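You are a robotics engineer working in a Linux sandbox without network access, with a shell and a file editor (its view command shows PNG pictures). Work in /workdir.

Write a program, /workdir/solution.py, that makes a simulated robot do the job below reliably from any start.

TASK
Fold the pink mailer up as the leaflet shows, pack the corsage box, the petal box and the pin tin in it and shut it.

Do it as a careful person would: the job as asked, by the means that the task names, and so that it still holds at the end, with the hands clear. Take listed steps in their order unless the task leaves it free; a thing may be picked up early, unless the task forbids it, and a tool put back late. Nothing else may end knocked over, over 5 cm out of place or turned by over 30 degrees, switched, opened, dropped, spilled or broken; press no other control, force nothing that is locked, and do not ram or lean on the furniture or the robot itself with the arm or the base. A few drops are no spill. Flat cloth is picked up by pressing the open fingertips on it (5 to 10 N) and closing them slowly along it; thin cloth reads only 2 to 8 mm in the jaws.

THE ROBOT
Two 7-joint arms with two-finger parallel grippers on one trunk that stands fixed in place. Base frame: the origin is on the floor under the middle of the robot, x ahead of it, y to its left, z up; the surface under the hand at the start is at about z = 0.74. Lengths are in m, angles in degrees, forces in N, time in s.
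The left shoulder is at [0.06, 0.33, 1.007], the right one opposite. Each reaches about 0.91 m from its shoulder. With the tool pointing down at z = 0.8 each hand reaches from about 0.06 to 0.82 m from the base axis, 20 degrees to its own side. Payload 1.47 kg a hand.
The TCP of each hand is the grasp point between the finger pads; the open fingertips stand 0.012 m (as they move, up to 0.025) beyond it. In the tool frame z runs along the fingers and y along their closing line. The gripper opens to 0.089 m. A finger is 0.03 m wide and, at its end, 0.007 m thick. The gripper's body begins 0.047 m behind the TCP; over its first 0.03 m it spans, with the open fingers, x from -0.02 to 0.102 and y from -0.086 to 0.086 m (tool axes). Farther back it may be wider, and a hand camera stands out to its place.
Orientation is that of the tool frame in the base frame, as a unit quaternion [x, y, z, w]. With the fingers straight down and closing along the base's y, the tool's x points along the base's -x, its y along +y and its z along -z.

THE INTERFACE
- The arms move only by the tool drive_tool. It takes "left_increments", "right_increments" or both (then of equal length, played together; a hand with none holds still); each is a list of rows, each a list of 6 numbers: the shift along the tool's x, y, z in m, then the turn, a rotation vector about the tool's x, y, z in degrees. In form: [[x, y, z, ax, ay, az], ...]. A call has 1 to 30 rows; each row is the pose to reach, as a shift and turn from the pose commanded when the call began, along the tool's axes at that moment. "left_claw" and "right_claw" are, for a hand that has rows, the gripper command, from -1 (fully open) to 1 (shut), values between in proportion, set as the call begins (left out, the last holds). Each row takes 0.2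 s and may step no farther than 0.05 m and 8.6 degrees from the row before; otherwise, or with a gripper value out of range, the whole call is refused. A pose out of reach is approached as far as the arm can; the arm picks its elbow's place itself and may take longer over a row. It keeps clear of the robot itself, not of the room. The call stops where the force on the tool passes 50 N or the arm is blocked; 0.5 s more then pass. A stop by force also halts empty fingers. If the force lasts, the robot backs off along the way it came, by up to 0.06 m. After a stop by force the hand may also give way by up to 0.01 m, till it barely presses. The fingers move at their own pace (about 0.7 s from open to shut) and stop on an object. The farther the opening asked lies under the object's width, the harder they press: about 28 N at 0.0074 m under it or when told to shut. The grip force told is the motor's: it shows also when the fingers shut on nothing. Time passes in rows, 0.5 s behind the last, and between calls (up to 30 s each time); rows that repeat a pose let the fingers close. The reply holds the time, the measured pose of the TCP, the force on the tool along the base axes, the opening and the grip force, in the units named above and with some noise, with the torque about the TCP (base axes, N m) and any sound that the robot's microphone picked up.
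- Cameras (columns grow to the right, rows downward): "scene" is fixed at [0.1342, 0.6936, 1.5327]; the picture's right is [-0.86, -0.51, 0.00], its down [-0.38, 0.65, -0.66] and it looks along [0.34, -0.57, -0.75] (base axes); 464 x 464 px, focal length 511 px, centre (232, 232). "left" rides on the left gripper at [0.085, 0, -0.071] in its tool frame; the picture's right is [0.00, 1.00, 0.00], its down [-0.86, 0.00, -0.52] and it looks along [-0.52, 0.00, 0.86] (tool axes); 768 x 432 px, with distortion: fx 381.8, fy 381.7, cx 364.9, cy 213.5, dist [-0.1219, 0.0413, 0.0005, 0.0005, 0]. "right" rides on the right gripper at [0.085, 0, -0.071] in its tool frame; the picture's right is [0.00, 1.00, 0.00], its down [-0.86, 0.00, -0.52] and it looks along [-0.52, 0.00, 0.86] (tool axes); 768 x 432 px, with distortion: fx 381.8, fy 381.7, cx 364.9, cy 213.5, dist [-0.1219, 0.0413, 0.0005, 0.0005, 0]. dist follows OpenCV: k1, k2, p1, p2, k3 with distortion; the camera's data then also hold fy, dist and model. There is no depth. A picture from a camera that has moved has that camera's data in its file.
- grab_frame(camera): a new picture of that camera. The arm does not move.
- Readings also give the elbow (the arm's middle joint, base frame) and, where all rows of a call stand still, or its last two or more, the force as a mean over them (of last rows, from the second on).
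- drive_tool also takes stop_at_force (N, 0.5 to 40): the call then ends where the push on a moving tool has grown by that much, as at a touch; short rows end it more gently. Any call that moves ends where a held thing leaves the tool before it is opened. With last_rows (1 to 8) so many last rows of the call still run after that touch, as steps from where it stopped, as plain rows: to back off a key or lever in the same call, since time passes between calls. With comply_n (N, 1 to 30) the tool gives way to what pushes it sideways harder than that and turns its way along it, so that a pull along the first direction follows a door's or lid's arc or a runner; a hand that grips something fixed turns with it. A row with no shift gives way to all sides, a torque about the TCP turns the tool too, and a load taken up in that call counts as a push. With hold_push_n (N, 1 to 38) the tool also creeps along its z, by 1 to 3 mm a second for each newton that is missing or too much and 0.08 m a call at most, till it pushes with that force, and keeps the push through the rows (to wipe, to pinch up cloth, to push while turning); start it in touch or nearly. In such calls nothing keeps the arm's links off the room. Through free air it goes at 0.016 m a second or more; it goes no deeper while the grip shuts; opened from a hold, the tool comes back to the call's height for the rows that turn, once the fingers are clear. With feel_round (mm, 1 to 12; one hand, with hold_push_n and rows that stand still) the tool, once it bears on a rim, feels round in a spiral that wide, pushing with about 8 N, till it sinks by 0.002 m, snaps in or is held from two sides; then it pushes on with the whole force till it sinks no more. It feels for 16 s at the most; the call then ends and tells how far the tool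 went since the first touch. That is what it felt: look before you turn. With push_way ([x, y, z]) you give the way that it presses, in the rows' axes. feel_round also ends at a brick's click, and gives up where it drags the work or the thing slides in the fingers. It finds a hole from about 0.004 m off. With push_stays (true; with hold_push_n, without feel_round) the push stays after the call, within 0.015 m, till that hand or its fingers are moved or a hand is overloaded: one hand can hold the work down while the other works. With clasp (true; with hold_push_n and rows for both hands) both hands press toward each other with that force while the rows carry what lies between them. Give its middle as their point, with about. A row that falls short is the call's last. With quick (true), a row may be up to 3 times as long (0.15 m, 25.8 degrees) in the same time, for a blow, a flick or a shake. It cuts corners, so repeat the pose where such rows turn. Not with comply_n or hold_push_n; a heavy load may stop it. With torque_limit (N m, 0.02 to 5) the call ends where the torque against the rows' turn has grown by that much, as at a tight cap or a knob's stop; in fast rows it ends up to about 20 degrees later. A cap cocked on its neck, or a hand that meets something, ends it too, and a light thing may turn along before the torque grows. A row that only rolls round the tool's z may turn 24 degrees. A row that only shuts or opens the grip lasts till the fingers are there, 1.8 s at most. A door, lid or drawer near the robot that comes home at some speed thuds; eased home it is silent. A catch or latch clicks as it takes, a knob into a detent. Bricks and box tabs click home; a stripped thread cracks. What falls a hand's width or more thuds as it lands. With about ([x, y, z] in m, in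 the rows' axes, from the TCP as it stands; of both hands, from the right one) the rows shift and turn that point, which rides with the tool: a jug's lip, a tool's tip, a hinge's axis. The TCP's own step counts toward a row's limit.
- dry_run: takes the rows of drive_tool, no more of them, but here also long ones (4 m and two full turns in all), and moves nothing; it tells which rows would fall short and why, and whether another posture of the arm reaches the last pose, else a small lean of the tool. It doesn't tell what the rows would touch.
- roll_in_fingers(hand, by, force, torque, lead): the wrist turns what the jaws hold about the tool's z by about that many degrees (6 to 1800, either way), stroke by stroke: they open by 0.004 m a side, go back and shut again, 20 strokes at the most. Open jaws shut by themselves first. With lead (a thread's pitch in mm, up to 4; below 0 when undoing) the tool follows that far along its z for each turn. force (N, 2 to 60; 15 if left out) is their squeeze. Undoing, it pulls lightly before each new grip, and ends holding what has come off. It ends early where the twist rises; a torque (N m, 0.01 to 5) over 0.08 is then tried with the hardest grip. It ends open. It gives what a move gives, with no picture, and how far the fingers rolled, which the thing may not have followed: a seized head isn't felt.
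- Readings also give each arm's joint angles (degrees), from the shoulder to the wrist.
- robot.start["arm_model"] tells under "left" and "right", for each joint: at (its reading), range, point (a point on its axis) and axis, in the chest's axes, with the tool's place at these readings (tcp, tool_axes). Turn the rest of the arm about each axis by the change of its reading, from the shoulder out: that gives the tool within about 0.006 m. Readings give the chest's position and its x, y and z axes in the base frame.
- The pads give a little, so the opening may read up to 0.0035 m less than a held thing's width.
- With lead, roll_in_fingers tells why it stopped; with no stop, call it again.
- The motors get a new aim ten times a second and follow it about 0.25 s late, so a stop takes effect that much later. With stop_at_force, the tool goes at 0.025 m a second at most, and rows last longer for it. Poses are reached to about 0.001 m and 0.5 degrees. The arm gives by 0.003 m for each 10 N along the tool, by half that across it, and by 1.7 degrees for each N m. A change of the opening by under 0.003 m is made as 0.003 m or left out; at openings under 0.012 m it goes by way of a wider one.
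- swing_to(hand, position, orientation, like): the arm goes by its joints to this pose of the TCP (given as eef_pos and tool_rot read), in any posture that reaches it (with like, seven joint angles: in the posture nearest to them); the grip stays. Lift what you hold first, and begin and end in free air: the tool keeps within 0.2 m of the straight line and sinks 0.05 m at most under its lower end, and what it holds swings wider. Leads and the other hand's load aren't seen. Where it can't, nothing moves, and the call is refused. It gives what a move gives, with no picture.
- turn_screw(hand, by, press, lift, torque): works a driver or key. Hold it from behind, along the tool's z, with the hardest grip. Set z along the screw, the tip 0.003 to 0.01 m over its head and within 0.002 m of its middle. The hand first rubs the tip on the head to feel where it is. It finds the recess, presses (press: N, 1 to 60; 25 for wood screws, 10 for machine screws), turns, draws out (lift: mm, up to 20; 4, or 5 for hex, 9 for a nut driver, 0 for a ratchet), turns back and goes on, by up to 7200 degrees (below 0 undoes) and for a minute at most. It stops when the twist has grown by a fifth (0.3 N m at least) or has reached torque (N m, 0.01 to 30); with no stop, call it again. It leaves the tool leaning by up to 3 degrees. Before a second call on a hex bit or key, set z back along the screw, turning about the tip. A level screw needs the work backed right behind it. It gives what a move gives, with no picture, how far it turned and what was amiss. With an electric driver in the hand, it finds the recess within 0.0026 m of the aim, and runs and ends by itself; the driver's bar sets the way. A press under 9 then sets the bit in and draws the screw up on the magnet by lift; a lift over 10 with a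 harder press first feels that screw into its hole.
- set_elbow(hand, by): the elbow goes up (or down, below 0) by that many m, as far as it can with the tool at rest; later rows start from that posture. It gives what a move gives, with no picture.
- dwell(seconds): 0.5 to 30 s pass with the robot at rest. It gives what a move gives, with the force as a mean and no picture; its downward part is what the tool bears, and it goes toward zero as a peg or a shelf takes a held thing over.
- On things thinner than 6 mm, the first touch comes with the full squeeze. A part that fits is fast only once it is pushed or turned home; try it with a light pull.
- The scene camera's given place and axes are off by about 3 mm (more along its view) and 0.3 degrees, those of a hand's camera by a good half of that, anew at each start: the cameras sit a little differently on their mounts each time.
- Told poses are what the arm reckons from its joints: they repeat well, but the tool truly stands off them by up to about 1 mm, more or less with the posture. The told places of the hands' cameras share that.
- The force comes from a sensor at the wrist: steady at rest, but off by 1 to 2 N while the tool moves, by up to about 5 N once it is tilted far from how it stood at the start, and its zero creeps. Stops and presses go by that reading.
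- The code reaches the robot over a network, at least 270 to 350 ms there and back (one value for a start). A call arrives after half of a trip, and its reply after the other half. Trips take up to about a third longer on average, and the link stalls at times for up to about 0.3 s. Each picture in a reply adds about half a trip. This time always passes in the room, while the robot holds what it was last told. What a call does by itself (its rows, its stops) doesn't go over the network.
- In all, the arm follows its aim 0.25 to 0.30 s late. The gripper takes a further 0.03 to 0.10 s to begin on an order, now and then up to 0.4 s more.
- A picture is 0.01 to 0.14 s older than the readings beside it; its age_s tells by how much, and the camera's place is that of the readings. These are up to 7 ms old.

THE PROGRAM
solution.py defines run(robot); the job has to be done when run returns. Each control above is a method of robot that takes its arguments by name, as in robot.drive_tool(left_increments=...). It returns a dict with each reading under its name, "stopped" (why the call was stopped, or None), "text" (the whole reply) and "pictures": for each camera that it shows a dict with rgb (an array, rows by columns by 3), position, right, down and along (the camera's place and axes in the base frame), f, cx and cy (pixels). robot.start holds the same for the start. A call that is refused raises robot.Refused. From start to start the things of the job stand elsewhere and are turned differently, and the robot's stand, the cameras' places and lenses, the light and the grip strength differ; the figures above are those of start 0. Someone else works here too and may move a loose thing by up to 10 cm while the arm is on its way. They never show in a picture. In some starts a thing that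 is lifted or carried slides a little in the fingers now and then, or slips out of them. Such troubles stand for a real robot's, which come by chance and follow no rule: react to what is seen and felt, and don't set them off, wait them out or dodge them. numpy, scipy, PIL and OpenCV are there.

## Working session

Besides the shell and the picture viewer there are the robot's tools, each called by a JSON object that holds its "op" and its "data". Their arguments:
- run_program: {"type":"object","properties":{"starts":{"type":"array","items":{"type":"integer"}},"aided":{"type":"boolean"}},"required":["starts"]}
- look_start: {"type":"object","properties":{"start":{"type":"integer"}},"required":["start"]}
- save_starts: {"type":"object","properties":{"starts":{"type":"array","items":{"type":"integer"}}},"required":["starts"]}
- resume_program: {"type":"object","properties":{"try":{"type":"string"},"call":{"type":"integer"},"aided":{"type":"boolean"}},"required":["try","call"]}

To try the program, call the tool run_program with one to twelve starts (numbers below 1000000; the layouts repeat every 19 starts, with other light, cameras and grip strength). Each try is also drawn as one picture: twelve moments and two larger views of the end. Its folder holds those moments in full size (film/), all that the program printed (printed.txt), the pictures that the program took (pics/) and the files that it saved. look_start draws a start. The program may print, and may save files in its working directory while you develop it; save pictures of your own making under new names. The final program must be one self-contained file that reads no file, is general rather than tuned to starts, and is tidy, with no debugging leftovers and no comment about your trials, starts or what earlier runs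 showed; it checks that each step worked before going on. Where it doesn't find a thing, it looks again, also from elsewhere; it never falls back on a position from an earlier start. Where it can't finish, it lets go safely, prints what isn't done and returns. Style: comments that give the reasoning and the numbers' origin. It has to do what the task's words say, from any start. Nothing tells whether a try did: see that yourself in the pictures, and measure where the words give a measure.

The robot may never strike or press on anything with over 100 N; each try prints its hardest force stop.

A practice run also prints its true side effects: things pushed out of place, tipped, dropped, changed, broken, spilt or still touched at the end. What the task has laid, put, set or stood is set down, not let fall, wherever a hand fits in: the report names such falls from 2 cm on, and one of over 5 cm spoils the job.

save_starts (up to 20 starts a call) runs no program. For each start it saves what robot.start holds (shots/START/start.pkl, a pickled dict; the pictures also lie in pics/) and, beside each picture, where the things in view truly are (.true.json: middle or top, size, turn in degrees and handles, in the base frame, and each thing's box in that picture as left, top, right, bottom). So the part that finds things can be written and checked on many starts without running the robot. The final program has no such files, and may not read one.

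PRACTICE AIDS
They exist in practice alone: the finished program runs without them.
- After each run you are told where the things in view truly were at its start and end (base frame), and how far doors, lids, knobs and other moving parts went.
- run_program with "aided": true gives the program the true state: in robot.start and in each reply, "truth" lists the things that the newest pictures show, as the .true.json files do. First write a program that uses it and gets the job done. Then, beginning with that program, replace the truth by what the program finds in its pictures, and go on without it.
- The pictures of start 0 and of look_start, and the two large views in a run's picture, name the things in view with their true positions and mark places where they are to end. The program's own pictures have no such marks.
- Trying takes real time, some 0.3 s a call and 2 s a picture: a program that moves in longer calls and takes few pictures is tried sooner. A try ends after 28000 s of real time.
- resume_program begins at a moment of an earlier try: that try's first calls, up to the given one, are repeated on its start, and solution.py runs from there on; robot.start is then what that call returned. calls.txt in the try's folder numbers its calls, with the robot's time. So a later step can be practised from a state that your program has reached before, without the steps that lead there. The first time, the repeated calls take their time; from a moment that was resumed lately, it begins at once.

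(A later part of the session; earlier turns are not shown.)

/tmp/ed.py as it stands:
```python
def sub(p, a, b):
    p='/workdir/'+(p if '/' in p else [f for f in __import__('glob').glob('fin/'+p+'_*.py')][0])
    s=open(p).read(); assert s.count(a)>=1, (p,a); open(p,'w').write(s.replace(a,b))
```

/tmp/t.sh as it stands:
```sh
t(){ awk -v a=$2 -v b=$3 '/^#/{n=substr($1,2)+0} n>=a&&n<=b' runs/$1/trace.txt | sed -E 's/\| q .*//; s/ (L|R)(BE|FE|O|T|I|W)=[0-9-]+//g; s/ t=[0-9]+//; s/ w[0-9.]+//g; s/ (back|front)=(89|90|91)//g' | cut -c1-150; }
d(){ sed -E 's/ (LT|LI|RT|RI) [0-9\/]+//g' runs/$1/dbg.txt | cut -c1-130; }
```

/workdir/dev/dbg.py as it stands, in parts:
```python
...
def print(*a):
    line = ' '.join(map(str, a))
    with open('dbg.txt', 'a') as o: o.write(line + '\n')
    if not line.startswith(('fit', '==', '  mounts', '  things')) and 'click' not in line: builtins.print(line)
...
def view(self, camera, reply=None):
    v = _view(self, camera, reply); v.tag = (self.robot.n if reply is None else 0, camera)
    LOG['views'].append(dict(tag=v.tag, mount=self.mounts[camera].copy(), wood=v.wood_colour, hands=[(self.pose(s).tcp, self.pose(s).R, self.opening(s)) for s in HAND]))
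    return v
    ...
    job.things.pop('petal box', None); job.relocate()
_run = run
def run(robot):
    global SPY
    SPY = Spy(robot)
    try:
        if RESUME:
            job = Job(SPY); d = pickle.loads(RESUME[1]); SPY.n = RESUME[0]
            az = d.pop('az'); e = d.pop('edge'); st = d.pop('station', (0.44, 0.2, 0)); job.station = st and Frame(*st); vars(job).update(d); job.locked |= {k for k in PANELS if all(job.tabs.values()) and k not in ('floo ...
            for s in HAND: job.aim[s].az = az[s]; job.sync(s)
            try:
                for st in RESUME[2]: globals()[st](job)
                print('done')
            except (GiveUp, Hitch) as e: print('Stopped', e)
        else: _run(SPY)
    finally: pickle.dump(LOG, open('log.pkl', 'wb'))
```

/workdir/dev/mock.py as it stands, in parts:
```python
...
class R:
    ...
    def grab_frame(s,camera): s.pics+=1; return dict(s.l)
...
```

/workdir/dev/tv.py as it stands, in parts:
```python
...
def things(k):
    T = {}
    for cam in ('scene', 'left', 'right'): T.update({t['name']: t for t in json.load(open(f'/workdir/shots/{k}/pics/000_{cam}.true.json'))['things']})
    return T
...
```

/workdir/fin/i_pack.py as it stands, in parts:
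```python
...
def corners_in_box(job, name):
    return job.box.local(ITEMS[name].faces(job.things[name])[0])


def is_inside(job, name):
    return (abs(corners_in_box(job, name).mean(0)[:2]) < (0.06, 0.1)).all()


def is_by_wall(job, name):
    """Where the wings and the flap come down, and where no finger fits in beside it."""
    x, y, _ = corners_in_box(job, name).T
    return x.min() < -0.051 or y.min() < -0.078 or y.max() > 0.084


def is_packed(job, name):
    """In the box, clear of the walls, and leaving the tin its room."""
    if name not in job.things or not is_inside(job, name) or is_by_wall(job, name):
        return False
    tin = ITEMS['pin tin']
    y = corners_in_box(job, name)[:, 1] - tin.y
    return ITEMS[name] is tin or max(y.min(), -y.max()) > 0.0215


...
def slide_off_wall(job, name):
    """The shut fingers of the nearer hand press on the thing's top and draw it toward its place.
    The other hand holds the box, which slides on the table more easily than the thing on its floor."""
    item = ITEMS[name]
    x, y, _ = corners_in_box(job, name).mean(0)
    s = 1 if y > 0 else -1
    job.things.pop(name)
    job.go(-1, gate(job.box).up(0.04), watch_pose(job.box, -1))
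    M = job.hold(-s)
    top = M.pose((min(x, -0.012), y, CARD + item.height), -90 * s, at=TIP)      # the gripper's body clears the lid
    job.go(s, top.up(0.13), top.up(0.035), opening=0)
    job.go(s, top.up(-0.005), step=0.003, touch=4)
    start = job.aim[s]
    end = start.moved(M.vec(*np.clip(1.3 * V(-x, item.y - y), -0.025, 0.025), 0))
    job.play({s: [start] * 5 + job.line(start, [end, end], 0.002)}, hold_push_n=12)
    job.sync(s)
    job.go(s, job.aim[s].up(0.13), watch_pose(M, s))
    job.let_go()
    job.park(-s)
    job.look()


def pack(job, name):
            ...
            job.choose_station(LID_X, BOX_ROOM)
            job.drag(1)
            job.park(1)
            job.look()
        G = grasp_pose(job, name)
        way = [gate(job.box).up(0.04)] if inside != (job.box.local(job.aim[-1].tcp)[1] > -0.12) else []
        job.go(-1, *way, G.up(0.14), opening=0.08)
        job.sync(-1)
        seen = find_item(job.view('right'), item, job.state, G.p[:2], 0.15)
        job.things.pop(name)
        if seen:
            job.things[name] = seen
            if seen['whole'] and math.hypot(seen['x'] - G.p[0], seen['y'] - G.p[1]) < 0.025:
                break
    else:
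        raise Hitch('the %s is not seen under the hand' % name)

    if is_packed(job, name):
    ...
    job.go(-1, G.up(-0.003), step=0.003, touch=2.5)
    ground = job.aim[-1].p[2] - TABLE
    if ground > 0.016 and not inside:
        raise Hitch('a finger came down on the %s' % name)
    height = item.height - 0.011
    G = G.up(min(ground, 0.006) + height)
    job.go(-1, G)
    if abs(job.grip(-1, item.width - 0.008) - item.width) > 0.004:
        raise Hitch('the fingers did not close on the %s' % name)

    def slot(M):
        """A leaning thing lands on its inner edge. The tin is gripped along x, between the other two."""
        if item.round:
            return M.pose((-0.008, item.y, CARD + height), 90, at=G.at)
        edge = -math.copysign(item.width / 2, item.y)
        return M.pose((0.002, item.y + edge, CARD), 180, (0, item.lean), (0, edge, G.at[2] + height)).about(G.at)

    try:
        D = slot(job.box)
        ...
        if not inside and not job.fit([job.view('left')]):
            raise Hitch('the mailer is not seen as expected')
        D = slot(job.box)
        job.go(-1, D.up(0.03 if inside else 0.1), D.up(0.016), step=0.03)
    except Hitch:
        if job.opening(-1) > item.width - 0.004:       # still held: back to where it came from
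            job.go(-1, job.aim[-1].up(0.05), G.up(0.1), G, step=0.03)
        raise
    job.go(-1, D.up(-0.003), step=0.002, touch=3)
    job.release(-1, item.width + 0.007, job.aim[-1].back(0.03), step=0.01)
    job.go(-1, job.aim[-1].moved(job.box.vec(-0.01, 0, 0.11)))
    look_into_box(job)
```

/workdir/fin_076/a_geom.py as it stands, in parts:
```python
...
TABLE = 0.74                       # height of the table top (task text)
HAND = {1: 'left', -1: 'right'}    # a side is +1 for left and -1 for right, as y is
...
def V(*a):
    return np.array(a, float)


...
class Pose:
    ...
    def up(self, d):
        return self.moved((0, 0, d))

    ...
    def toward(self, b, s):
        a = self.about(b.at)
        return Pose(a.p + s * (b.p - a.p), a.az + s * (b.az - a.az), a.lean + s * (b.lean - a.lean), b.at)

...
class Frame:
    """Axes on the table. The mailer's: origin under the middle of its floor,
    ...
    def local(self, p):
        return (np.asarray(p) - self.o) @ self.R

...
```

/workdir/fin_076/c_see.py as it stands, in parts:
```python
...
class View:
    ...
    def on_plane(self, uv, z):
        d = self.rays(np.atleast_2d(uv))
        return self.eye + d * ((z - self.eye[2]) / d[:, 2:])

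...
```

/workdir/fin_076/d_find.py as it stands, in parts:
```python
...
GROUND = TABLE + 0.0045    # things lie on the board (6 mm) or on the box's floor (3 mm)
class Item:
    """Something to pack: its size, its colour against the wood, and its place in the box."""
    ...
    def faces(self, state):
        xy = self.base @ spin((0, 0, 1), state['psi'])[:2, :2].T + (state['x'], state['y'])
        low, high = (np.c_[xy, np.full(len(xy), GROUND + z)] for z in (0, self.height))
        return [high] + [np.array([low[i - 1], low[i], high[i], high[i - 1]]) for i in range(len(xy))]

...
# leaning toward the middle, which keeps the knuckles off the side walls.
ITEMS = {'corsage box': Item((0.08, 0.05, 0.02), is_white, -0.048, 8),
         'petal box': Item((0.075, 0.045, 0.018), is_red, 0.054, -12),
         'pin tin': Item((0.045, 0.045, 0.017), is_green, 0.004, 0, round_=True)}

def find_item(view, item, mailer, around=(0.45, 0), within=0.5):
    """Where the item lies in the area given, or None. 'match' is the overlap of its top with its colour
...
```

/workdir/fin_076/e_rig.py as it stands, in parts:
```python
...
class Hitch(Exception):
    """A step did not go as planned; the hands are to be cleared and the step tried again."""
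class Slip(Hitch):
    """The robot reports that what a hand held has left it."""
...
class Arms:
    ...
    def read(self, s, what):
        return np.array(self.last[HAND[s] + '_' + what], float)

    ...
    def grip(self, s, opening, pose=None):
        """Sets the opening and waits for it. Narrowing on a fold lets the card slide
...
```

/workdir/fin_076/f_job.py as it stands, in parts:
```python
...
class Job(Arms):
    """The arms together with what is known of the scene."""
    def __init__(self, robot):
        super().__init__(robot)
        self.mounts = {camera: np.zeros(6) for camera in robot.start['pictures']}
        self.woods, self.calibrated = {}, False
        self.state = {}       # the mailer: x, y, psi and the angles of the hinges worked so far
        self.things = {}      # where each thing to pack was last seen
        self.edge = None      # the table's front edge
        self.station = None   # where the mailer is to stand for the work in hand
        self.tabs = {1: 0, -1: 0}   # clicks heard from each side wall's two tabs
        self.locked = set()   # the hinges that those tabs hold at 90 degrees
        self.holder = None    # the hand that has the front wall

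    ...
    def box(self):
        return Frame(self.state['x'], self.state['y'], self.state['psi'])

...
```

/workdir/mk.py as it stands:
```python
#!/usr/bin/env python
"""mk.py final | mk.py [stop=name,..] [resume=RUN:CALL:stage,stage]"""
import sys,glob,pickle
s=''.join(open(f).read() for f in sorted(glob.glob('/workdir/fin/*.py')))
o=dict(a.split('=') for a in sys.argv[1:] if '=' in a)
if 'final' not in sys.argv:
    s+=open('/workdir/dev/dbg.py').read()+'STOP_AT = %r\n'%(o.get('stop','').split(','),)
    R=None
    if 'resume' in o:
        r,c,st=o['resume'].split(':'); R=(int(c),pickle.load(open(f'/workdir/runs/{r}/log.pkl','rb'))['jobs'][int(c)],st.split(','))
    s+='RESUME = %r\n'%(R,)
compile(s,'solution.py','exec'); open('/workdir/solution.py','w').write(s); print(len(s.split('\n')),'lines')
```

```bash
cd /workdir; . /tmp/t.sh; grep -E "==|things" runs/082_start116/dbg.txt | cut -c1-200; t 082_start116 268 290 | cut -c1-110
```

```text
== pack('petal box',) #259 t=544
== hunt('petal box',) #260 t=548
== slide_off_wall('petal box',) #267 t=559
  things [('pin', [153.0, -498.0], [151.0, -501.0, 14.0]), ('cor', [3.0, -47.0], [0.0, -48.0, 13.0])]
== pack('petal box',) #284 t=593
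== hunt('petal box',) #285 t=596
  things [('pin', [151.0, -498.0], [151.0, -501.0, 14.0]), ('cor', [3.0, -46.0], [0.0, -48.0, 13.0]), ('pet', [2.0, 53.0], [3.0, 54.0, 12.0])]
== pack('pin tin',) #290 t=605
  things [('cor', [4.0, -46.0], [0.0, -48.0, 13.0]), ('pet', [2.0, 55.0], [2.0, 54.0, 12.0]), ('pin', [-8.0, 6.0], [-8.0, 4.0, 11.0])]
#268 slide_off_wall:1530 | l [-17, 240, 210] F[1, 2, -1] | r [-18, -241, 210] F[2, 1, -1] | lid=-9 
#269 hold:960 | l [-19, 238, 210] F[0, 2, -1] | r [-59, -57, 182] F[1, 0, -1] | lid=-9 
#272 hold:965 | l [-19, 238, 210] F[0, 2, -1] | r [-59, -59, 102] F[1, 0, 0] | lid=-9 
#273 hold:966 | l [-19, 238, 210] F[0, 2, -1] | r [-59, -58, 52] F[1, 1, 0] | lid=-9 
#274 pinch:808 | l [-15, 237, 210] F[0, 2, -1] | r [-61, -58, 52] F[1, 1, 0] | lid=-9 
#275 hold:969 | l [-16, 236, 210] F[1, 2, -1] | r [-61, -59, 52] F[-1, 0, 4] | lid=-9 
#276 slide_off_wall:1533 | l [-11, 62, 81] F[0, 0, 0] | r [-61, -59, 52] F[1, 2, 4] | lid=-9 
#277 slide_off_wall:1534 | l [-11, 62, 45] F[0, 0, 1] | r [-61, -59, 52] F[1, 1, -1] | lid=-9 
#278 slide_off_wall:1537 | l [-7, 51, 45] F[-2, 5, 13] | r [-62, -58, 52] F[1, -2, 0] | lid=-9 
#279 slide_off_wall:1539 | l [-18, 234, 204] F[1, 2, -1] | r [-61, -59, 52] F[1, 1, 0] | lid=-9 
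#280 let_go:976 | l [-17, 234, 204] F[1, 2, -1] | r [-61, -59, 55] F[1, 1, -1] | lid=-9 
#281 let_go:977 | l [-17, 234, 204] F[0, 2, -1] | r [-60, -60, 165] F[1, 1, 0] | lid=-10 
#282 swing:821 | l [-17, 233, 204] F[1, 2, 0] | r [-20, -244, 210] F[1, 1, -1] | lid=-10 
#285 swing:821 | l [-20, 238, 210] F[0, 2, -1] | r [-20, -243, 210] F[1, 1, 0] | lid=-10 
#286 hunt:1498 | l [-20, 238, 210] F[0, 2, -1] | r [-29, -251, 194] F[0, 0, 0] | lid=-10 
#287 look_into_box:1487 | l [-20, 238, 210] F[1, 2, -1] | r [-30, -2, 170] F[0, 0, 0] | lid=-10 
#290 hunt:1500 | l [-20, 238, 210] F[1, 2, -1] | r [-28, -251, 194] F[0, 0, 0] | lid=-10 
```

```bash
cd /workdir; cat > /tmp/p.py <<'EOF'
s=open('dev/dbg.py').read()
if 'def dropper' not in s:
    s=s.replace("_run = run\n",'''def dropper(key, y):
    name = next(n for n in ITEMS if n.startswith(key))
    def stage(job):
        _go = Job.go
        def go(self, s, *poses, **k):
            f = sys._getframe(1)
            if f.f_code.co_name == 'pack' and f.f_locals['name'] == name and 'D' in f.f_locals and len(poses) == 2 and abs(poses[1].p[2] - f.f_locals['D'].p[2] - 0.016) < 1e-6:
                Job.go = _go
                a, b = self.aim[-1], poses[0]; ya, yb = (self.box.local(P.p)[1] for P in (a, b))
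                _go(self, -1, a.toward(b, min(1, (y / 1000 - ya) / (yb - ya)))); self.grip(-1, ITEMS[name].width + 0.01)
                self.robot.grab_frame(camera='left'); print('== DROPPED', name, SPY.T.get(name) and np.round(Frame(SPY.T['x'], SPY.T['y'], SPY.T['psi']).local(V(*SPY.T[name][:3])) * 1000), SPY.T.get(name, [0] * 5)[3:])
                raise Slip('dropped for the test')
            return _go(self, s, *poses, **k)
        Job.go = go
    return stage
import sys
_run = run
''').replace("globals()[st](job)\n                print('done')","(dropper(st.split('_')[1], float(st.split('_')[2])) if st.startswith('drop_') else globals()[st])(job)\n                print('done')")
    open('dev/dbg.py','w').write(s)
EOF
python /tmp/p.py; grep -n "startswith('drop_')" dev/dbg.py | wc -l; python mk.py resume=077_start116:252:drop_pet_-45,pack_things
```

```text
1
1994 lines
```

{"op": "resume_program", "data": {"try": "077_start116", "call": 252, "aided": true}}

```text
start 116: the program ran to its end; ended at 657 s after 93 calls; force stops 0; side effects: order petals was dropped, not set down; petal box was let fall 9 cm into its place; picture: runs/083_start116/film.png
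truly, at the start (base frame, m): pink mailer middle [0.372, 0.109, 0.741], turned -110.0 degrees; corsage box middle [0.432, -0.273, 0.756], turned 82.0 degrees; pink mailer inside top [0.375, 0.108, 0.743], turned -110.0 degrees; petal box middle [0.516, -0.285, 0.755], turned 82.0 degrees; pin tin middle [0.6, -0.296, 0.754], turned 82.0 degrees; order board middle [0.516, -0.285, 0.743], turned 82.0 degrees; pink mailer back wall middle [0.459, 0.078, 0.741], turned to -0.0 degrees (shut 90.0, open 0.0); pink mailer lid middle [0.545, 0.047, 0.741], turned to 0.0 degrees (shut 90.0, open 0.0); pink mailer left back ear middle [0.501, 0.198, 0.741], turned to 0.0 degrees (shut 90.0, open 0.0); pink mailer left outer wall middle [0.417, 0.236, 0.741], turned to 0.0 degrees (shut 90.0, open 0.0); pink mailer left lid wing middle [0.585, 0.156, 0.741], turned to 0.0 degrees (shut 90.0, open 0.0); pink mailer right back ear middle [0.415, -0.042, 0.741], turned to 0.0 degrees (shut 90.0, open 0.0); pink mailer right lid wing middle [0.508, -0.062, 0.741], turned to 0.0 degrees (shut 90.0, open 0.0); pink mailer right outer wall middle [0.326, -0.018, 0.741], turned to 0.0 degrees (shut 90.0, open 0.0); pink mailer left wall top middle [0.428, 0.269, 0.741], turned to 0.0 degrees (shut 90.0, open 0.0); pink mailer front wall middle [0.284, 0.14, 0.741], turned to 0.0 degrees (shut 90.0, open 0.0)
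truly, at the end (base frame, m): pink mailer middle [0.444, 0.202, 0.741], turned -91.0 degrees; corsage box middle [0.445, 0.154, 0.753], turned 180.0 degrees; pink mailer inside top [0.448, 0.202, 0.743], turned -91.0 degrees; petal box middle [0.434, 0.157, 0.772], turned -178.0 degrees; pin tin middle [0.436, 0.207, 0.751], turned 84.0 degrees; pink mailer left lid wing middle [0.517, 0.317, 0.865], turned to 7.0 degrees (shut 90.0, open 0.0); pink mailer left wall top middle [0.445, 0.303, 0.804], turned to 93.2 degrees (shut 90.0, open 0.0); pink mailer left outer wall middle [0.445, 0.306, 0.773], turned to 89.6 degrees (shut 90.0, open 0.0); pink mailer left inner wall middle [0.445, 0.299, 0.773], turned to 86.1 degrees (shut 90.0, open 0.0); pink mailer tuck flap middle [0.536, 0.201, 0.949], turned to 0.4 degrees (shut 90.0, open 0.0); pink mailer lid middle [0.519, 0.202, 0.863], turned to -10.4 degrees (shut 90.0, open 0.0); order board middle [0.516, -0.285, 0.743], turned 82.0 degrees; pink mailer front wall middle [0.382, 0.203, 0.773], turned to 89.5 degrees (shut 90.0, open 0.0); pink mailer back wall middle [0.506, 0.202, 0.773], turned to 89.0 degrees (shut 90.0, open 0.0); pink mailer right wall top middle [0.443, 0.102, 0.804], turned to 91.1 degrees (shut 90.0, open 0.0); pink mailer right lid wing middle [0.517, 0.086, 0.864], turned to 0.1 degrees (shut 90.0, open 0.0)
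truly, parts that move: pink mailer back wall turns from 90 (shut) to 0 (open) degrees: -0 at the start, -0.2 to 163 on the way, 89 at the end; pink mailer lid turns from 90 (shut) to 0 (open) degrees: 0 at the start, -78 to 19.5 on the way, -10.4 at the end; pink mailer left back ear turns from 90 (shut) to 0 (open) degrees: 0 at the start, -78.8 to 159.4 on the way, 89.5 at the end; pink mailer left outer wall turns from 90 (shut) to 0 (open) degrees: 0 at the start, 0 to 90.4 on the way, 89.6 at the end; pink mailer left lid wing turns from 90 (shut) to 0 (open) degrees: 0 at the start, 0 to 18 on the way, 7 at the end; pink mailer right back ear turns from 90 (shut) to 0 (open) degrees: 0 at the start, -40.4 to 157.5 on the way, 89.5 at the end; pink mailer right lid wing turns from 90 (shut) to 0 (open) degrees: 0 at the start, 0 to 0.1 on the way, 0.1 at the end; pink mailer right outer wall turns from 90 (shut) to 0 (open) degrees: 0 at the start, -0.3 to 90.4 on the way, 89.6 at the end
  #263 pack: heard: thud
packing the petal box: dropped for the test; looking again
packing the pin tin: the fingers did not close on the pin tin; looking again
Stopped the corsage box can no longer be found
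```

```bash
cd /workdir; grep -E "==|things|packing" runs/083_start116/dbg.txt | cut -c1-220
```

```text
== pack('petal box',) #252 t=0
== DROPPED petal box [-10. -46.  32.] (-178.0, 0)
packing the petal box: dropped for the test; looking again
== pack('petal box',) #276 t=541
== hunt('petal box',) #277 t=545
  things [('pin', [160.0, -495.0], [158.0, -498.0, 14.0]), ('pet', [-0.0, -48.0], [-10.0, -46.0, 32.0])]
== pack('pin tin',) #282 t=554
packing the pin tin: the fingers did not close on the pin tin; looking again
== pack('pin tin',) #300 t=582
== hunt('pin tin',) #301 t=585
  things [('pet', [1.0, -48.0], [-9.0, -45.0, 32.0]), ('pin', [-9.0, 6.0], [-8.0, 5.0, 11.0])]
== pack('corsage box',) #324 t=626
== hunt('corsage box',) #325 t=629
```

```bash
cd /workdir; . /tmp/t.sh; grep -E "== (pack|hunt)|things|packing" runs/075_start16/dbg.txt | cut -c1-200; t 075_start16 256 259 | cut -c1-120;  for r in 073_start105 073_start6; do grep -E "== (pack|hunt)|things|packing" runs/$r/dbg.txt | cut -c1-200 | sed -n 3,9p; done; sed -n 122,155p fin/d_find.py; grep -n "def note_things" -A14 fin/*.py | cut -d- -f3-; grep -n "^GROUND" fin/*.py
```

```text
== pack('corsage box',) #234 t=458
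  things [('pet', [128.0, -472.0], [127.0, -472.0, 15.0]), ('pin', [128.0, -557.0], [125.0, -557.0, 14.0]), ('cor', [5.0, -48.0], [1.0, -49.0, 13.0])]
== pack('petal box',) #250 t=490
packing the petal box: stopped in row 16 (right hand): the held thing left the tool; the commanded pose is now the measured one; looking again
== pack('petal box',) #269 t=523
== hunt('petal box',) #270 t=527
  things [('pin', [128.0, -557.0], [125.0, -557.0, 14.0]), ('cor', [4.0, -48.0], [1.0, -49.0, 13.0]), ('pet', [2.0, 52.0], [3.0, 52.0, 12.0])]
== pack('pin tin',) #293 t=567
  things [('cor', [4.0, -48.0], [1.0, -50.0, 13.0]), ('pet', [-1.0, 52.0], [3.0, 51.0, 12.0]), ('pin', [-9.0, 6.0], [-8.0, 5.0, 11.0])]
#256 pack:1558 | l [-19, 240, 210] F[0, -1, 1] | r [125, -472, 33] F[0, 0, 0] | lid=-10 
#257 pack:1559 | l [-19, 240, 210] F[0, -1, 1] | r [125, -472, 33] F[0, 0, 0] | lid=-10 
#258 pack:1572 | l [-19, 240, 210] F[0, -1, 0] | r [48, -367, 143] F[0, 0, 0] | lid=-10 
   >> heard: thud
   >> stopped in row 16 (right hand): the held thing left the tool; the commanded pose is now the measured one
#259 clear:1006 | l [-19, 240, 210] F[0, -1, 1] | r [48, -366, 143] F[0, 0, 0] | lid=-10 
== pack('petal box',) #257 t=530
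packing the petal box: stopped in row 6 (right hand): the held thing left the tool; the commanded pose is now the measured one; looking again
== pack('petal box',) #276 t=561
== hunt('petal box',) #277 t=565
  things [('pin', [140.0, -324.0], [134.0, -322.0, 14.0]), ('cor', [6.0, -46.0], [3.0, -46.0, 13.0]), ('pet', [0.0, 52.0], [0.0, 53.0, 12.0])]
== pack('pin tin',) #300 t=607
  things [('cor', [6.0, -46.0], [4.0, -46.0, 13.0]), ('pet', [1.0, 52.0], [1.0, 53.0, 12.0]), ('pin', [-6.0, 6.0], [-6.0, 6.0, 11.0])]
== pack('petal box',) #258 t=528
  things [('pin', [9.0, -262.0], [7.0, -263.0, 14.0]), ('cor', [4.0, -45.0], [1.0, -45.0, 13.0]), ('pet', [-17.0, 53.0], [-2.0, 54.0, 12.0])]
== pack('petal box',) #274 t=564
  things [('pin', [9.0, -261.0], [7.0, -263.0, 14.0]), ('cor', [3.0, -45.0], [1.0, -45.0, 13.0]), ('pet', [3.0, 52.0], [4.0, 54.0, 12.0])]
== pack('pin tin',) #289 t=590
  things [('cor', [5.0, -45.0], [1.0, -45.0, 13.0]), ('pet', [-2.0, 53.0], [3.0, 54.0, 12.0]), ('pin', [-8.0, 7.0], [-8.0, 7.0, 11.0])]
def find_item(view, item, mailer, around=(0.45, 0), within=0.5):
    """Where the item lies in the area given, or None. 'match' is the overlap of its top with its colour
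    patch, 'whole' whether most of that is in sight, and 'near' whether the camera is within 0.5 m.
    The mailer's walls are left out, since their shade is reddish and their cut edges are white."""
    free = view.free > 0
    if mailer:
        free &= cv2.dilate(view.outline(faces(mailer)[2:]), np.ones((9, 9), np.uint8)) == 0
    _, labels, stats, middles = cv2.connectedComponentsWithStats(item.mask(view, free))
    found = []
    for k in np.flatnonzero(stats[1:, cv2.CC_STAT_AREA] > 40) + 1:
        p = view.on_plane(middles[k], GROUND + item.height)[0]
        if not 0.15 < p[0] < 0.8 or np.linalg.norm(p[:2] - around) > within or view.project(p)[1] < 0.03:
            continue
        patch = np.zeros(labels.shape, np.uint8)
        cv2.fillConvexPoly(patch, cv2.convexHull(cv2.findNonZero((labels == k).astype(np.uint8))), 1)
        patch, state = (patch > 0) & free, {'x': p[0], 'y': p[1], 'psi': 0}
        if not 0.3 < patch.sum() / (view.outline(item.faces(state)).sum() + 1) < 2:
            continue

        def match(s):
            """Its sides take on the colour of what they face, so they count neither way."""
            top, body = (view.outline(item.faces(s)[:n]) > 0 for n in (1, None))
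            return np.count_nonzero(top & patch) / (np.count_nonzero(top & free | patch & ~body) + 1)

        steps = {'x': 0.004, 'y': 0.004}
        if not item.round:
            state = max(({**state, 'psi': a} for a in range(0, 180, 15)), key=match)
            steps['psi'] = 6
        state, overlap = climb(match, state, steps, 3)
        if overlap > 0.7:
            top = item.faces(state)[0]
            whole = view.inside(view.project(top)[0]).all() and free[view.outline([top]) > 0].mean() > 0.7
            found.append({**state, 'match': overlap, 'whole': whole, 'near': view.project(p)[1] < 0.5})
    return max(found, key=lambda f: f['match'] + 0.2 * f['whole'], default=None)
fin/g_flat.py:5:def note_things(job, views):
    for name, item in ITEMS.items():
        found = [f for f in (find_item(v, item, job.state) for v in views) if f and f['whole'] and f['match'] > 0.78]
        if found:
            job.things[name] = max(found, key=lambda f: f['match'] + 0.1 * f['near'])


def over_blank(job, shift=(0, 0, 0)):
    """Both cameras above the blank, as far as the arms reach, looking back over its front half at the table's edge."""
    def above(s):
        p = V(min(job.box.o[0] + 0.07, 0.6), job.box.o[1] + 0.12 * s, TABLE + 0.22) + shift
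        return [Pose(p - V(*cs(heading_from(s, p)), 0) * max(0, beyond_reach(s, p) + 0.03), 0)]

    job.both(above(1), above(-1), openings={1: 0, -1: 0})

fin/d_find.py:72:GROUND = TABLE + 0.0045    # things lie on the board (6 mm) or on the box's floor (3 mm)
```

```bash
cd /workdir; cat > /tmp/p.py <<'EOF'
exec(open('/tmp/ed.py').read())
sub('d', '''ITEMS = {'corsage box': Item((0.08, 0.05, 0.02), is_white, -0.048, 8),
         'petal box': Item((0.075, 0.045, 0.018), is_red, 0.054, -12),
         'pin tin': Item((0.045, 0.045, 0.017), is_green, 0.004, 0, round_=True)}''',
'''# The first goes to the far end, so that the second is not carried over it.
ITEMS = {'corsage box': Item((0.08, 0.05, 0.02), is_white, 0.051, -12),
         'petal box': Item((0.075, 0.045, 0.018), is_red, -0.0505, 8),
         'pin tin': Item((0.045, 0.045, 0.017), is_green, -0.001, 0, round_=True)}''')
sub('d', "np.full(len(xy), GROUND + z)]", "np.full(len(xy), state['z'] + z)]")
sub('d', "def find_item(view, item, mailer, around=(0.45, 0), within=0.5):", "def find_item(view, item, mailer, around=(0.45, 0), within=0.5, ground=GROUND):")
sub('d', "view.on_plane(middles[k], GROUND + item.height)", "view.on_plane(middles[k], ground + item.height)")
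sub('d', "{'x': p[0], 'y': p[1], 'psi': 0}\n        if not 0.3", "{'x': p[0], 'y': p[1], 'z': ground, 'psi': 0}\n        if not 0.3")
sub('f', '''        self.edge = None      # the table's''', '''        self.fallen = set()   # the things that were picked up and have not been set down
        self.edge = None      # the table's''')
sub('i', "y.max() > 0.084", "y.max() > 0.081")
sub('i', '''    """In the box, clear of the walls, and leaving the tin its room."""
    if name not in job.things or not is_inside(job, name) or is_by_wall(job, name):
        return False
    tin = ITEMS['pin tin']
    y = corners_in_box(job, name)[:, 1] - tin.y
    return ITEMS[name] is tin or max(y.min(), -y.max()) > 0.0215
''', '''    """Set down in the box, clear of the walls; the boxes on their own sides, leaving the tin its room."""
    if name not in job.things or name in job.fallen or not is_inside(job, name) or is_by_wall(job, name):
        return False
    item, y = ITEMS[name], corners_in_box(job, name)[:, 1]
    return item.round or (np.sign(item.y) * (y - ITEMS['pin tin'].y)).min() > 0.0215
''')
sub('i', '''        seen = find_item(job.view('right'), item, job.state, G.p[:2], 0.15)
''', '''        under = np.interp(abs(y - item.y), (0.012, 0.035), (0, 0.019)) * (inside and item.round)     # the tin on a box
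        seen = find_item(job.view('right'), item, job.state, G.p[:2], 0.15, GROUND + under)
''')
sub('i', '''    job.things.pop(name)
    job.go(-1, G.up(-0.003), step=0.003, touch=2.5)
    ground = job.aim[-1].p[2] - TABLE
    if ground > 0.016 and not inside:
        raise Hitch('a finger came down on the %s' % name)
    height = item.height - 0.011
    G = G.up(min(ground, 0.006) + height)
''', '''    job.things.pop(name)
    job.fallen.discard(name)
    job.go(-1, G.up(-0.003), step=0.003, touch=2.5)
    ground = job.aim[-1].p[2] - TABLE
    if ground > under + 0.017:
        raise Hitch('a finger came down on the %s' % name)
    height = item.height - 0.011
    G = G.up(min(ground, 0.022 if under else 0.006) + height)
''')
sub('i', '''        raise Hitch('the fingers did not close on the %s' % name)
''', '''        raise Hitch('the fingers did not close on the %s' % name)
    job.fallen.add(name)
''')
sub('i', '''    job.go(-1, D.up(-0.003), step=0.002, touch=3)
''', '''    job.go(-1, D.up(-0.003), step=0.002, touch=3)
    job.fallen.discard(name)
''')
sub('f', "self.fallen = set()   # the things that were picked up and have not been set down", "self.loose = set()    # the things that were picked up and have not been set down")
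sub('i', "job.fallen", "job.loose")
s=open('dev/dbg.py').read()
if "setdefault('z'" not in s:
    s=s.replace("            for s in HAND: job.aim[s].az","            for f in job.things.values(): f.setdefault('z', GROUND)\n            for s in HAND: job.aim[s].az"); open('dev/dbg.py','w').write(s)
EOF
python /tmp/p.py; grep -n "GROUND" fin/*.py | cut -c1-120; grep -n "def climb" -A14 fin/*.py | cut -d- -f3-; python mk.py resume=077_start116:236:drop_cor_-20,pack_things; grep -n "job.go(-1, G.up(0.1), G.up(0.04)" fin/i_pack.py
```

```text
fin/d_find.py:72:GROUND = TABLE + 0.0045    # things lie on the board (6 mm) or on the box's floor (3 mm)
fin/d_find.py:123:def find_item(view, item, mailer, around=(0.45, 0), within=0.5, ground=GROUND):
fin/i_pack.py:117:        seen = find_item(job.view('right'), item, job.state, G.p[:2], 0.15, GROUND + under)
fin/c_see.py:124:def climb(score, state, steps, halvings):
    """Pattern search: step along each unknown while that raises the score."""
    best, steps = score(state), dict(steps)
    for _ in range(halvings + 1):
        for _ in range(12):
            before = best
            for key, d in steps.items():
                for trial in ({**state, key: state.get(key, 0) + d}, {**state, key: state.get(key, 0) - d}):
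                    s = score(trial)
                    if s > best:
                        best, state = s, trial
                        break
            if best == before:
                break
        steps = {k: d / 2 for k, d in steps.items()}
2000 lines
134:    job.go(-1, G.up(0.1), G.up(0.04), step=0.025, opening=item.width + (0.012 if inside else 0.02))
```

{"op": "resume_program", "data": {"try": "077_start116", "call": 236, "aided": true}}

```text
start 116: the program ran to its end; ended at 655 s after 102 calls; force stops 0; side effects: none; picture: runs/084_start116/film.png
truly, at the start (base frame, m): pink mailer middle [0.372, 0.109, 0.741], turned -110.0 degrees; corsage box middle [0.432, -0.273, 0.756], turned 82.0 degrees; pink mailer inside top [0.375, 0.108, 0.743], turned -110.0 degrees; petal box middle [0.516, -0.285, 0.755], turned 82.0 degrees; pin tin middle [0.6, -0.296, 0.754], turned 82.0 degrees; order board middle [0.516, -0.285, 0.743], turned 82.0 degrees; pink mailer back wall middle [0.459, 0.078, 0.741], turned to -0.0 degrees (shut 90.0, open 0.0); pink mailer lid middle [0.545, 0.047, 0.741], turned to 0.0 degrees (shut 90.0, open 0.0); pink mailer left back ear middle [0.501, 0.198, 0.741], turned to 0.0 degrees (shut 90.0, open 0.0); pink mailer left outer wall middle [0.417, 0.236, 0.741], turned to 0.0 degrees (shut 90.0, open 0.0); pink mailer left lid wing middle [0.585, 0.156, 0.741], turned to 0.0 degrees (shut 90.0, open 0.0); pink mailer right back ear middle [0.415, -0.042, 0.741], turned to 0.0 degrees (shut 90.0, open 0.0); pink mailer right lid wing middle [0.508, -0.062, 0.741], turned to 0.0 degrees (shut 90.0, open 0.0); pink mailer right outer wall middle [0.326, -0.018, 0.741], turned to 0.0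 degrees (shut 90.0, open 0.0); pink mailer left wall top middle [0.428, 0.269, 0.741], turned to 0.0 degrees (shut 90.0, open 0.0); pink mailer front wall middle [0.284, 0.14, 0.741], turned to 0.0 degrees (shut 90.0, open 0.0)
truly, at the end (base frame, m): pink mailer middle [0.445, 0.201, 0.741], turned -90.0 degrees; corsage box middle [0.444, 0.249, 0.753], turned -179.0 degrees; pink mailer inside top [0.449, 0.201, 0.743], turned -90.0 degrees; petal box middle [0.446, 0.151, 0.752], turned -180.0 degrees; pin tin middle [0.437, 0.201, 0.751], turned 82.0 degrees; pink mailer lid middle [0.519, 0.202, 0.863], turned to -10.4 degrees (shut 90.0, open 0.0); pink mailer tuck flap middle [0.536, 0.202, 0.949], turned to 0.4 degrees (shut 90.0, open 0.0); pink mailer front wall middle [0.383, 0.201, 0.773], turned to 89.4 degrees (shut 90.0, open 0.0); pink mailer right wall top middle [0.445, 0.101, 0.804], turned to 91.1 degrees (shut 90.0, open 0.0); pink mailer left wall top middle [0.444, 0.301, 0.804], turned to 93.2 degrees (shut 90.0, open 0.0); pink mailer left lid wing middle [0.516, 0.317, 0.865], turned to 7.0 degrees (shut 90.0, open 0.0); pink mailer right lid wing middle [0.52, 0.086, 0.864], turned to 0.1 degrees (shut 90.0, open 0.0); pink mailer back wall middle [0.507, 0.202, 0.773], turned to 88.9 degrees (shut 90.0, open 0.0); pink mailer right inner wall middle [0.445, 0.105, 0.773], turned to 88.2 degrees (shut 90.0, open 0.0); pink mailer right front ear middle [0.411, 0.101, 0.772], turned to 89.5 degrees (shut 90.0, open 0.0); pink mailer left inner wall middle [0.444, 0.298, 0.773], turned to 86.2 degrees (shut 90.0, open 0.0)
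truly, parts that move: pink mailer back wall turns from 90 (shut) to 0 (open) degrees: -0 at the start, -0.2 to 163 on the way, 88.9 at the end; pink mailer lid turns from 90 (shut) to 0 (open) degrees: 0 at the start, -78 to 19.5 on the way, -10.4 at the end; pink mailer left back ear turns from 90 (shut) to 0 (open) degrees: 0 at the start, -78.8 to 159.4 on the way, 89.5 at the end; pink mailer left outer wall turns from 90 (shut) to 0 (open) degrees: 0 at the start, 0 to 90.4 on the way, 89.6 at the end; pink mailer left lid wing turns from 90 (shut) to 0 (open) degrees: 0 at the start, 0 to 18 on the way, 7 at the end; pink mailer right back ear turns from 90 (shut) to 0 (open) degrees: 0 at the start, -40.4 to 157.5 on the way, 89.5 at the end; pink mailer right lid wing turns from 90 (shut) to 0 (open) degrees: 0 at the start, 0 to 0.1 on the way, 0.1 at the end; pink mailer right outer wall turns from 90 (shut) to 0 (open) degrees: 0 at the start, -0.3 to 90.4 on the way, 89.6 at the end
  #247 pack: heard: thud
packing the corsage box: dropped for the test; looking again
packing the petal box: the fingers did not close on the petal box; looking again
done
```

```bash
cd /workdir; grep -E "==|things|packing" runs/084_start116/dbg.txt | cut -c1-220
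```

```text
== pack('corsage box',) #236 t=0
== DROPPED corsage box [ -7. -20.  13.] (-178.0, 0)
packing the corsage box: dropped for the test; looking again
== pack('corsage box',) #260 t=510
== hunt('corsage box',) #261 t=513
  things [('pet', [74.0, -484.0], [74.0, -487.0, 15.0]), ('pin', [160.0, -495.0], [158.0, -498.0, 14.0]), ('cor', [4.0, 49.0], [0.0, 47.0, 13.0])]
== pack('petal box',) #280 t=545
packing the petal box: the fingers did not close on the petal box; looking again
== pack('petal box',) #298 t=573
== hunt('petal box',) #299 t=577
  things [('pin', [155.0, -493.0], [158.0, -498.0, 14.0]), ('cor', [5.0, 49.0], [0.0, 47.0, 13.0]), ('pet', [-0.0, -48.0], [1.0, -51.0, 12.0])]
== pack('pin tin',) #322 t=620
  things [('cor', [5.0, 49.0], [-1.0, 48.0, 13.0]), ('pet', [0.0, -48.0], [1.0, -50.0, 12.0]), ('pin', [-8.0, 2.0], [-8.0, 0.0, 11.0])]
```

```bash
cd /workdir && ls runs | tail -5 && wc -l fin/*.py && cat fin/i_pack.py
```

```text
080_start116
081_start116
082_start116
083_start116
084_start116
  112 fin/a_geom.py
   94 fin/b_model.py
  235 fin/c_see.py
  156 fin/d_find.py
  264 fin/e_rig.py
  172 fin/f_job.py
  196 fin/g_flat.py
  222 fin/h_walls.py
  171 fin/i_pack.py
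  200 fin/j_lid.py
   74 fin/k_run.py
 1896 total


# ---------------------------------------------------------------- packing

BOX_ROOM = np.array([(x, -0.135) for x in np.arange(-0.12, 0.13, 0.02)])    # lets the open gripper down beside the box


def corners_in_box(job, name):
    return job.box.local(ITEMS[name].faces(job.things[name])[0])


def is_inside(job, name):
    return (abs(corners_in_box(job, name).mean(0)[:2]) < (0.06, 0.1)).all()


def is_by_wall(job, name):
    """Where the wings and the flap come down, and where no finger fits in beside it."""
    x, y, _ = corners_in_box(job, name).T
    return x.min() < -0.051 or y.min() < -0.078 or y.max() > 0.081


def is_packed(job, name):
    """Set down in the box, clear of the walls; the boxes on their own sides, leaving the tin its room."""
    if name not in job.things or name in job.loose or not is_inside(job, name) or is_by_wall(job, name):
        return False
    item, y = ITEMS[name], corners_in_box(job, name)[:, 1]
    return item.round or (np.sign(item.y) * (y - ITEMS['pin tin'].y)).min() > 0.0215


def gate(M, at=TIP):
    """Beside the box, where the hand may turn without meeting the lid's wing."""
    return M.pose((-0.03, -0.25, 0.13), 135, at=at)


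def look_into_box(job):
    M = job.box
    job.go(-1, M.pose((-0.03, 0, 0.17), 180), opening=0.08)
    view = job.view('right')
    if not job.fit([view, job.view('left')]):
        raise Hitch('the mailer is not seen as expected')
    job.things = {name: f for name, f in job.things.items() if not is_inside(job, name)}
    note_things(job, [view])


def hunt(job, name):
    """Looks for a thing that is not where it was: in the box, then over the table on the right."""
    job.things.pop(name, None)
    job.go(-1, gate(job.box).up(0.04), opening=0.08)
    look_into_box(job)
    job.go(-1, gate(job.box).up(0.04))
    y = job.box.o[1]
    for x, dy, az in ((0.43, -0.27, 90), (0.43, -0.45, 90), (0.6, -0.35, 0), (0.3, -0.35, 150), (0.55, -0.55, 90)):
        if name in job.things:
            return
        job.go(-1, Pose((x, y + dy, TABLE + 0.27), az))
        note_things(job, [job.view('right'), job.view('scene')])
    if name not in job.things:
        raise GiveUp('the %s can no longer be found' % name)


def grasp_pose(job, name):
    """Fingertips at the level of the table, to either side of the thing's width."""
    item, f, M = ITEMS[name], job.things[name], job.box
    at, p = (0, 0, tip_z(item.width)), V(f['x'], f['y'], TABLE)
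    if is_inside(job, name):
        az = M.psi + (90 if item.round else 180 + wrap(f['psi'] - M.psi, 180))
        lean = 0 if item.round else np.interp(M.local(p)[1], (-0.05, -0.02, 0.02, 0.055), (8, 0, 0, -12))
        return Pose(p, az, M.vec(0, lean, 0)[:2], at)
    middle = heading_from(-1, p) + 60
    return Pose(p, 90 if item.round else middle + wrap(f['psi'] - middle, 180), at=at)


def slide_off_wall(job, name):
    """The shut fingers of the nearer hand press on the thing's top and draw it toward its place.
    The other hand holds the box, which slides on the table more easily than the thing on its floor."""
    item = ITEMS[name]
    x, y, _ = corners_in_box(job, name).mean(0)
    s = 1 if y > 0 else -1
    job.things.pop(name)
    job.go(-1, gate(job.box).up(0.04), watch_pose(job.box, -1))
    M = job.hold(-s)
    top = M.pose((min(x, -0.012), y, CARD + item.height), -90 * s, at=TIP)      # the gripper's body clears the lid
    job.go(s, top.up(0.13), top.up(0.035), opening=0)
    job.go(s, top.up(-0.005), step=0.003, touch=4)
    start = job.aim[s]
    end = start.moved(M.vec(*np.clip(1.3 * V(-x, item.y - y), -0.025, 0.025), 0))
    job.play({s: [start] * 5 + job.line(start, [end, end], 0.002)}, hold_push_n=12)
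    job.sync(s)
    job.go(s, job.aim[s].up(0.13), watch_pose(M, s))
    job.let_go()
    job.park(-s)
    job.look()


def pack(job, name):
    """The right hand takes a thing from wherever it lies and sets it down in its place in the box."""
    item = ITEMS[name]
    job.let_go()
    job.park(1)
    for _ in range(4):
        if name not in job.things:
            hunt(job, name)
            if is_packed(job, name):
                return
        inside, (x, y, _) = is_inside(job, name), corners_in_box(job, name).mean(0)
        if not inside and y > -0.195 and abs(x) < 0.15:
            job.park(-1)
            job.choose_station(LID_X, BOX_ROOM)
            job.drag(1)
            job.park(1)
            job.look()
        G = grasp_pose(job, name)
        way = [gate(job.box).up(0.04)] if inside != (job.box.local(job.aim[-1].tcp)[1] > -0.12) else []
        job.go(-1, *way, G.up(0.14), opening=0.08)
        job.sync(-1)
        under = np.interp(abs(y - item.y), (0.012, 0.035), (0, 0.019)) * (inside and item.round)     # the tin on a box
        seen = find_item(job.view('right'), item, job.state, G.p[:2], 0.15, GROUND + under)
        job.things.pop(name)
        if seen:
            job.things[name] = seen
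            if seen['whole'] and math.hypot(seen['x'] - G.p[0], seen['y'] - G.p[1]) < 0.025:
                break
    else:
        raise Hitch('the %s is not seen under the hand' % name)

    if is_packed(job, name):
        return
    if inside and is_by_wall(job, name):
        slide_off_wall(job, name)
        return

    # It may lie on the board, the table or the box's floor, so the fingertips feel for the ground.
    G = grasp_pose(job, name)
    job.go(-1, G.up(0.1), G.up(0.04), step=0.025, opening=item.width + (0.012 if inside else 0.02))
    job.things.pop(name)
    job.loose.discard(name)
    job.go(-1, G.up(-0.003), step=0.003, touch=2.5)
    ground = job.aim[-1].p[2] - TABLE
    if ground > under + 0.017:
        raise Hitch('a finger came down on the %s' % name)
    height = item.height - 0.011
    G = G.up(min(ground, 0.022 if under else 0.006) + height)
    job.go(-1, G)
    if abs(job.grip(-1, item.width - 0.008) - item.width) > 0.004:
        raise Hitch('the fingers did not close on the %s' % name)
    job.loose.add(name)

    def slot(M):
        """A leaning thing lands on its inner edge. The tin is gripped along x, between the other two."""
        if item.round:
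            return M.pose((-0.008, item.y, CARD + height), 90, at=G.at)
        edge = -math.copysign(item.width / 2, item.y)
        return M.pose((0.002, item.y + edge, CARD), 180, (0, item.lean), (0, edge, G.at[2] + height)).about(G.at)

    try:
        D = slot(job.box)
        way = [] if inside else [D.put(gate(job.box).p, G.at)]
        job.go(-1, G.up(0.03 if inside else 0.1), *way, step=0.03)
        if not inside and not job.fit([job.view('left')]):
            raise Hitch('the mailer is not seen as expected')
        D = slot(job.box)
        job.go(-1, D.up(0.03 if inside else 0.1), D.up(0.016), step=0.03)
    except Hitch:
        if job.opening(-1) > item.width - 0.004:       # still held: back to where it came from
            job.go(-1, job.aim[-1].up(0.05), G.up(0.1), G, step=0.03)
        raise
    job.go(-1, D.up(-0.003), step=0.002, touch=3)
    job.loose.discard(name)
    job.release(-1, item.width + 0.007, job.aim[-1].back(0.03), step=0.01)
    job.go(-1, job.aim[-1].moved(job.box.vec(-0.01, 0, 0.11)))
    look_into_box(job)
```

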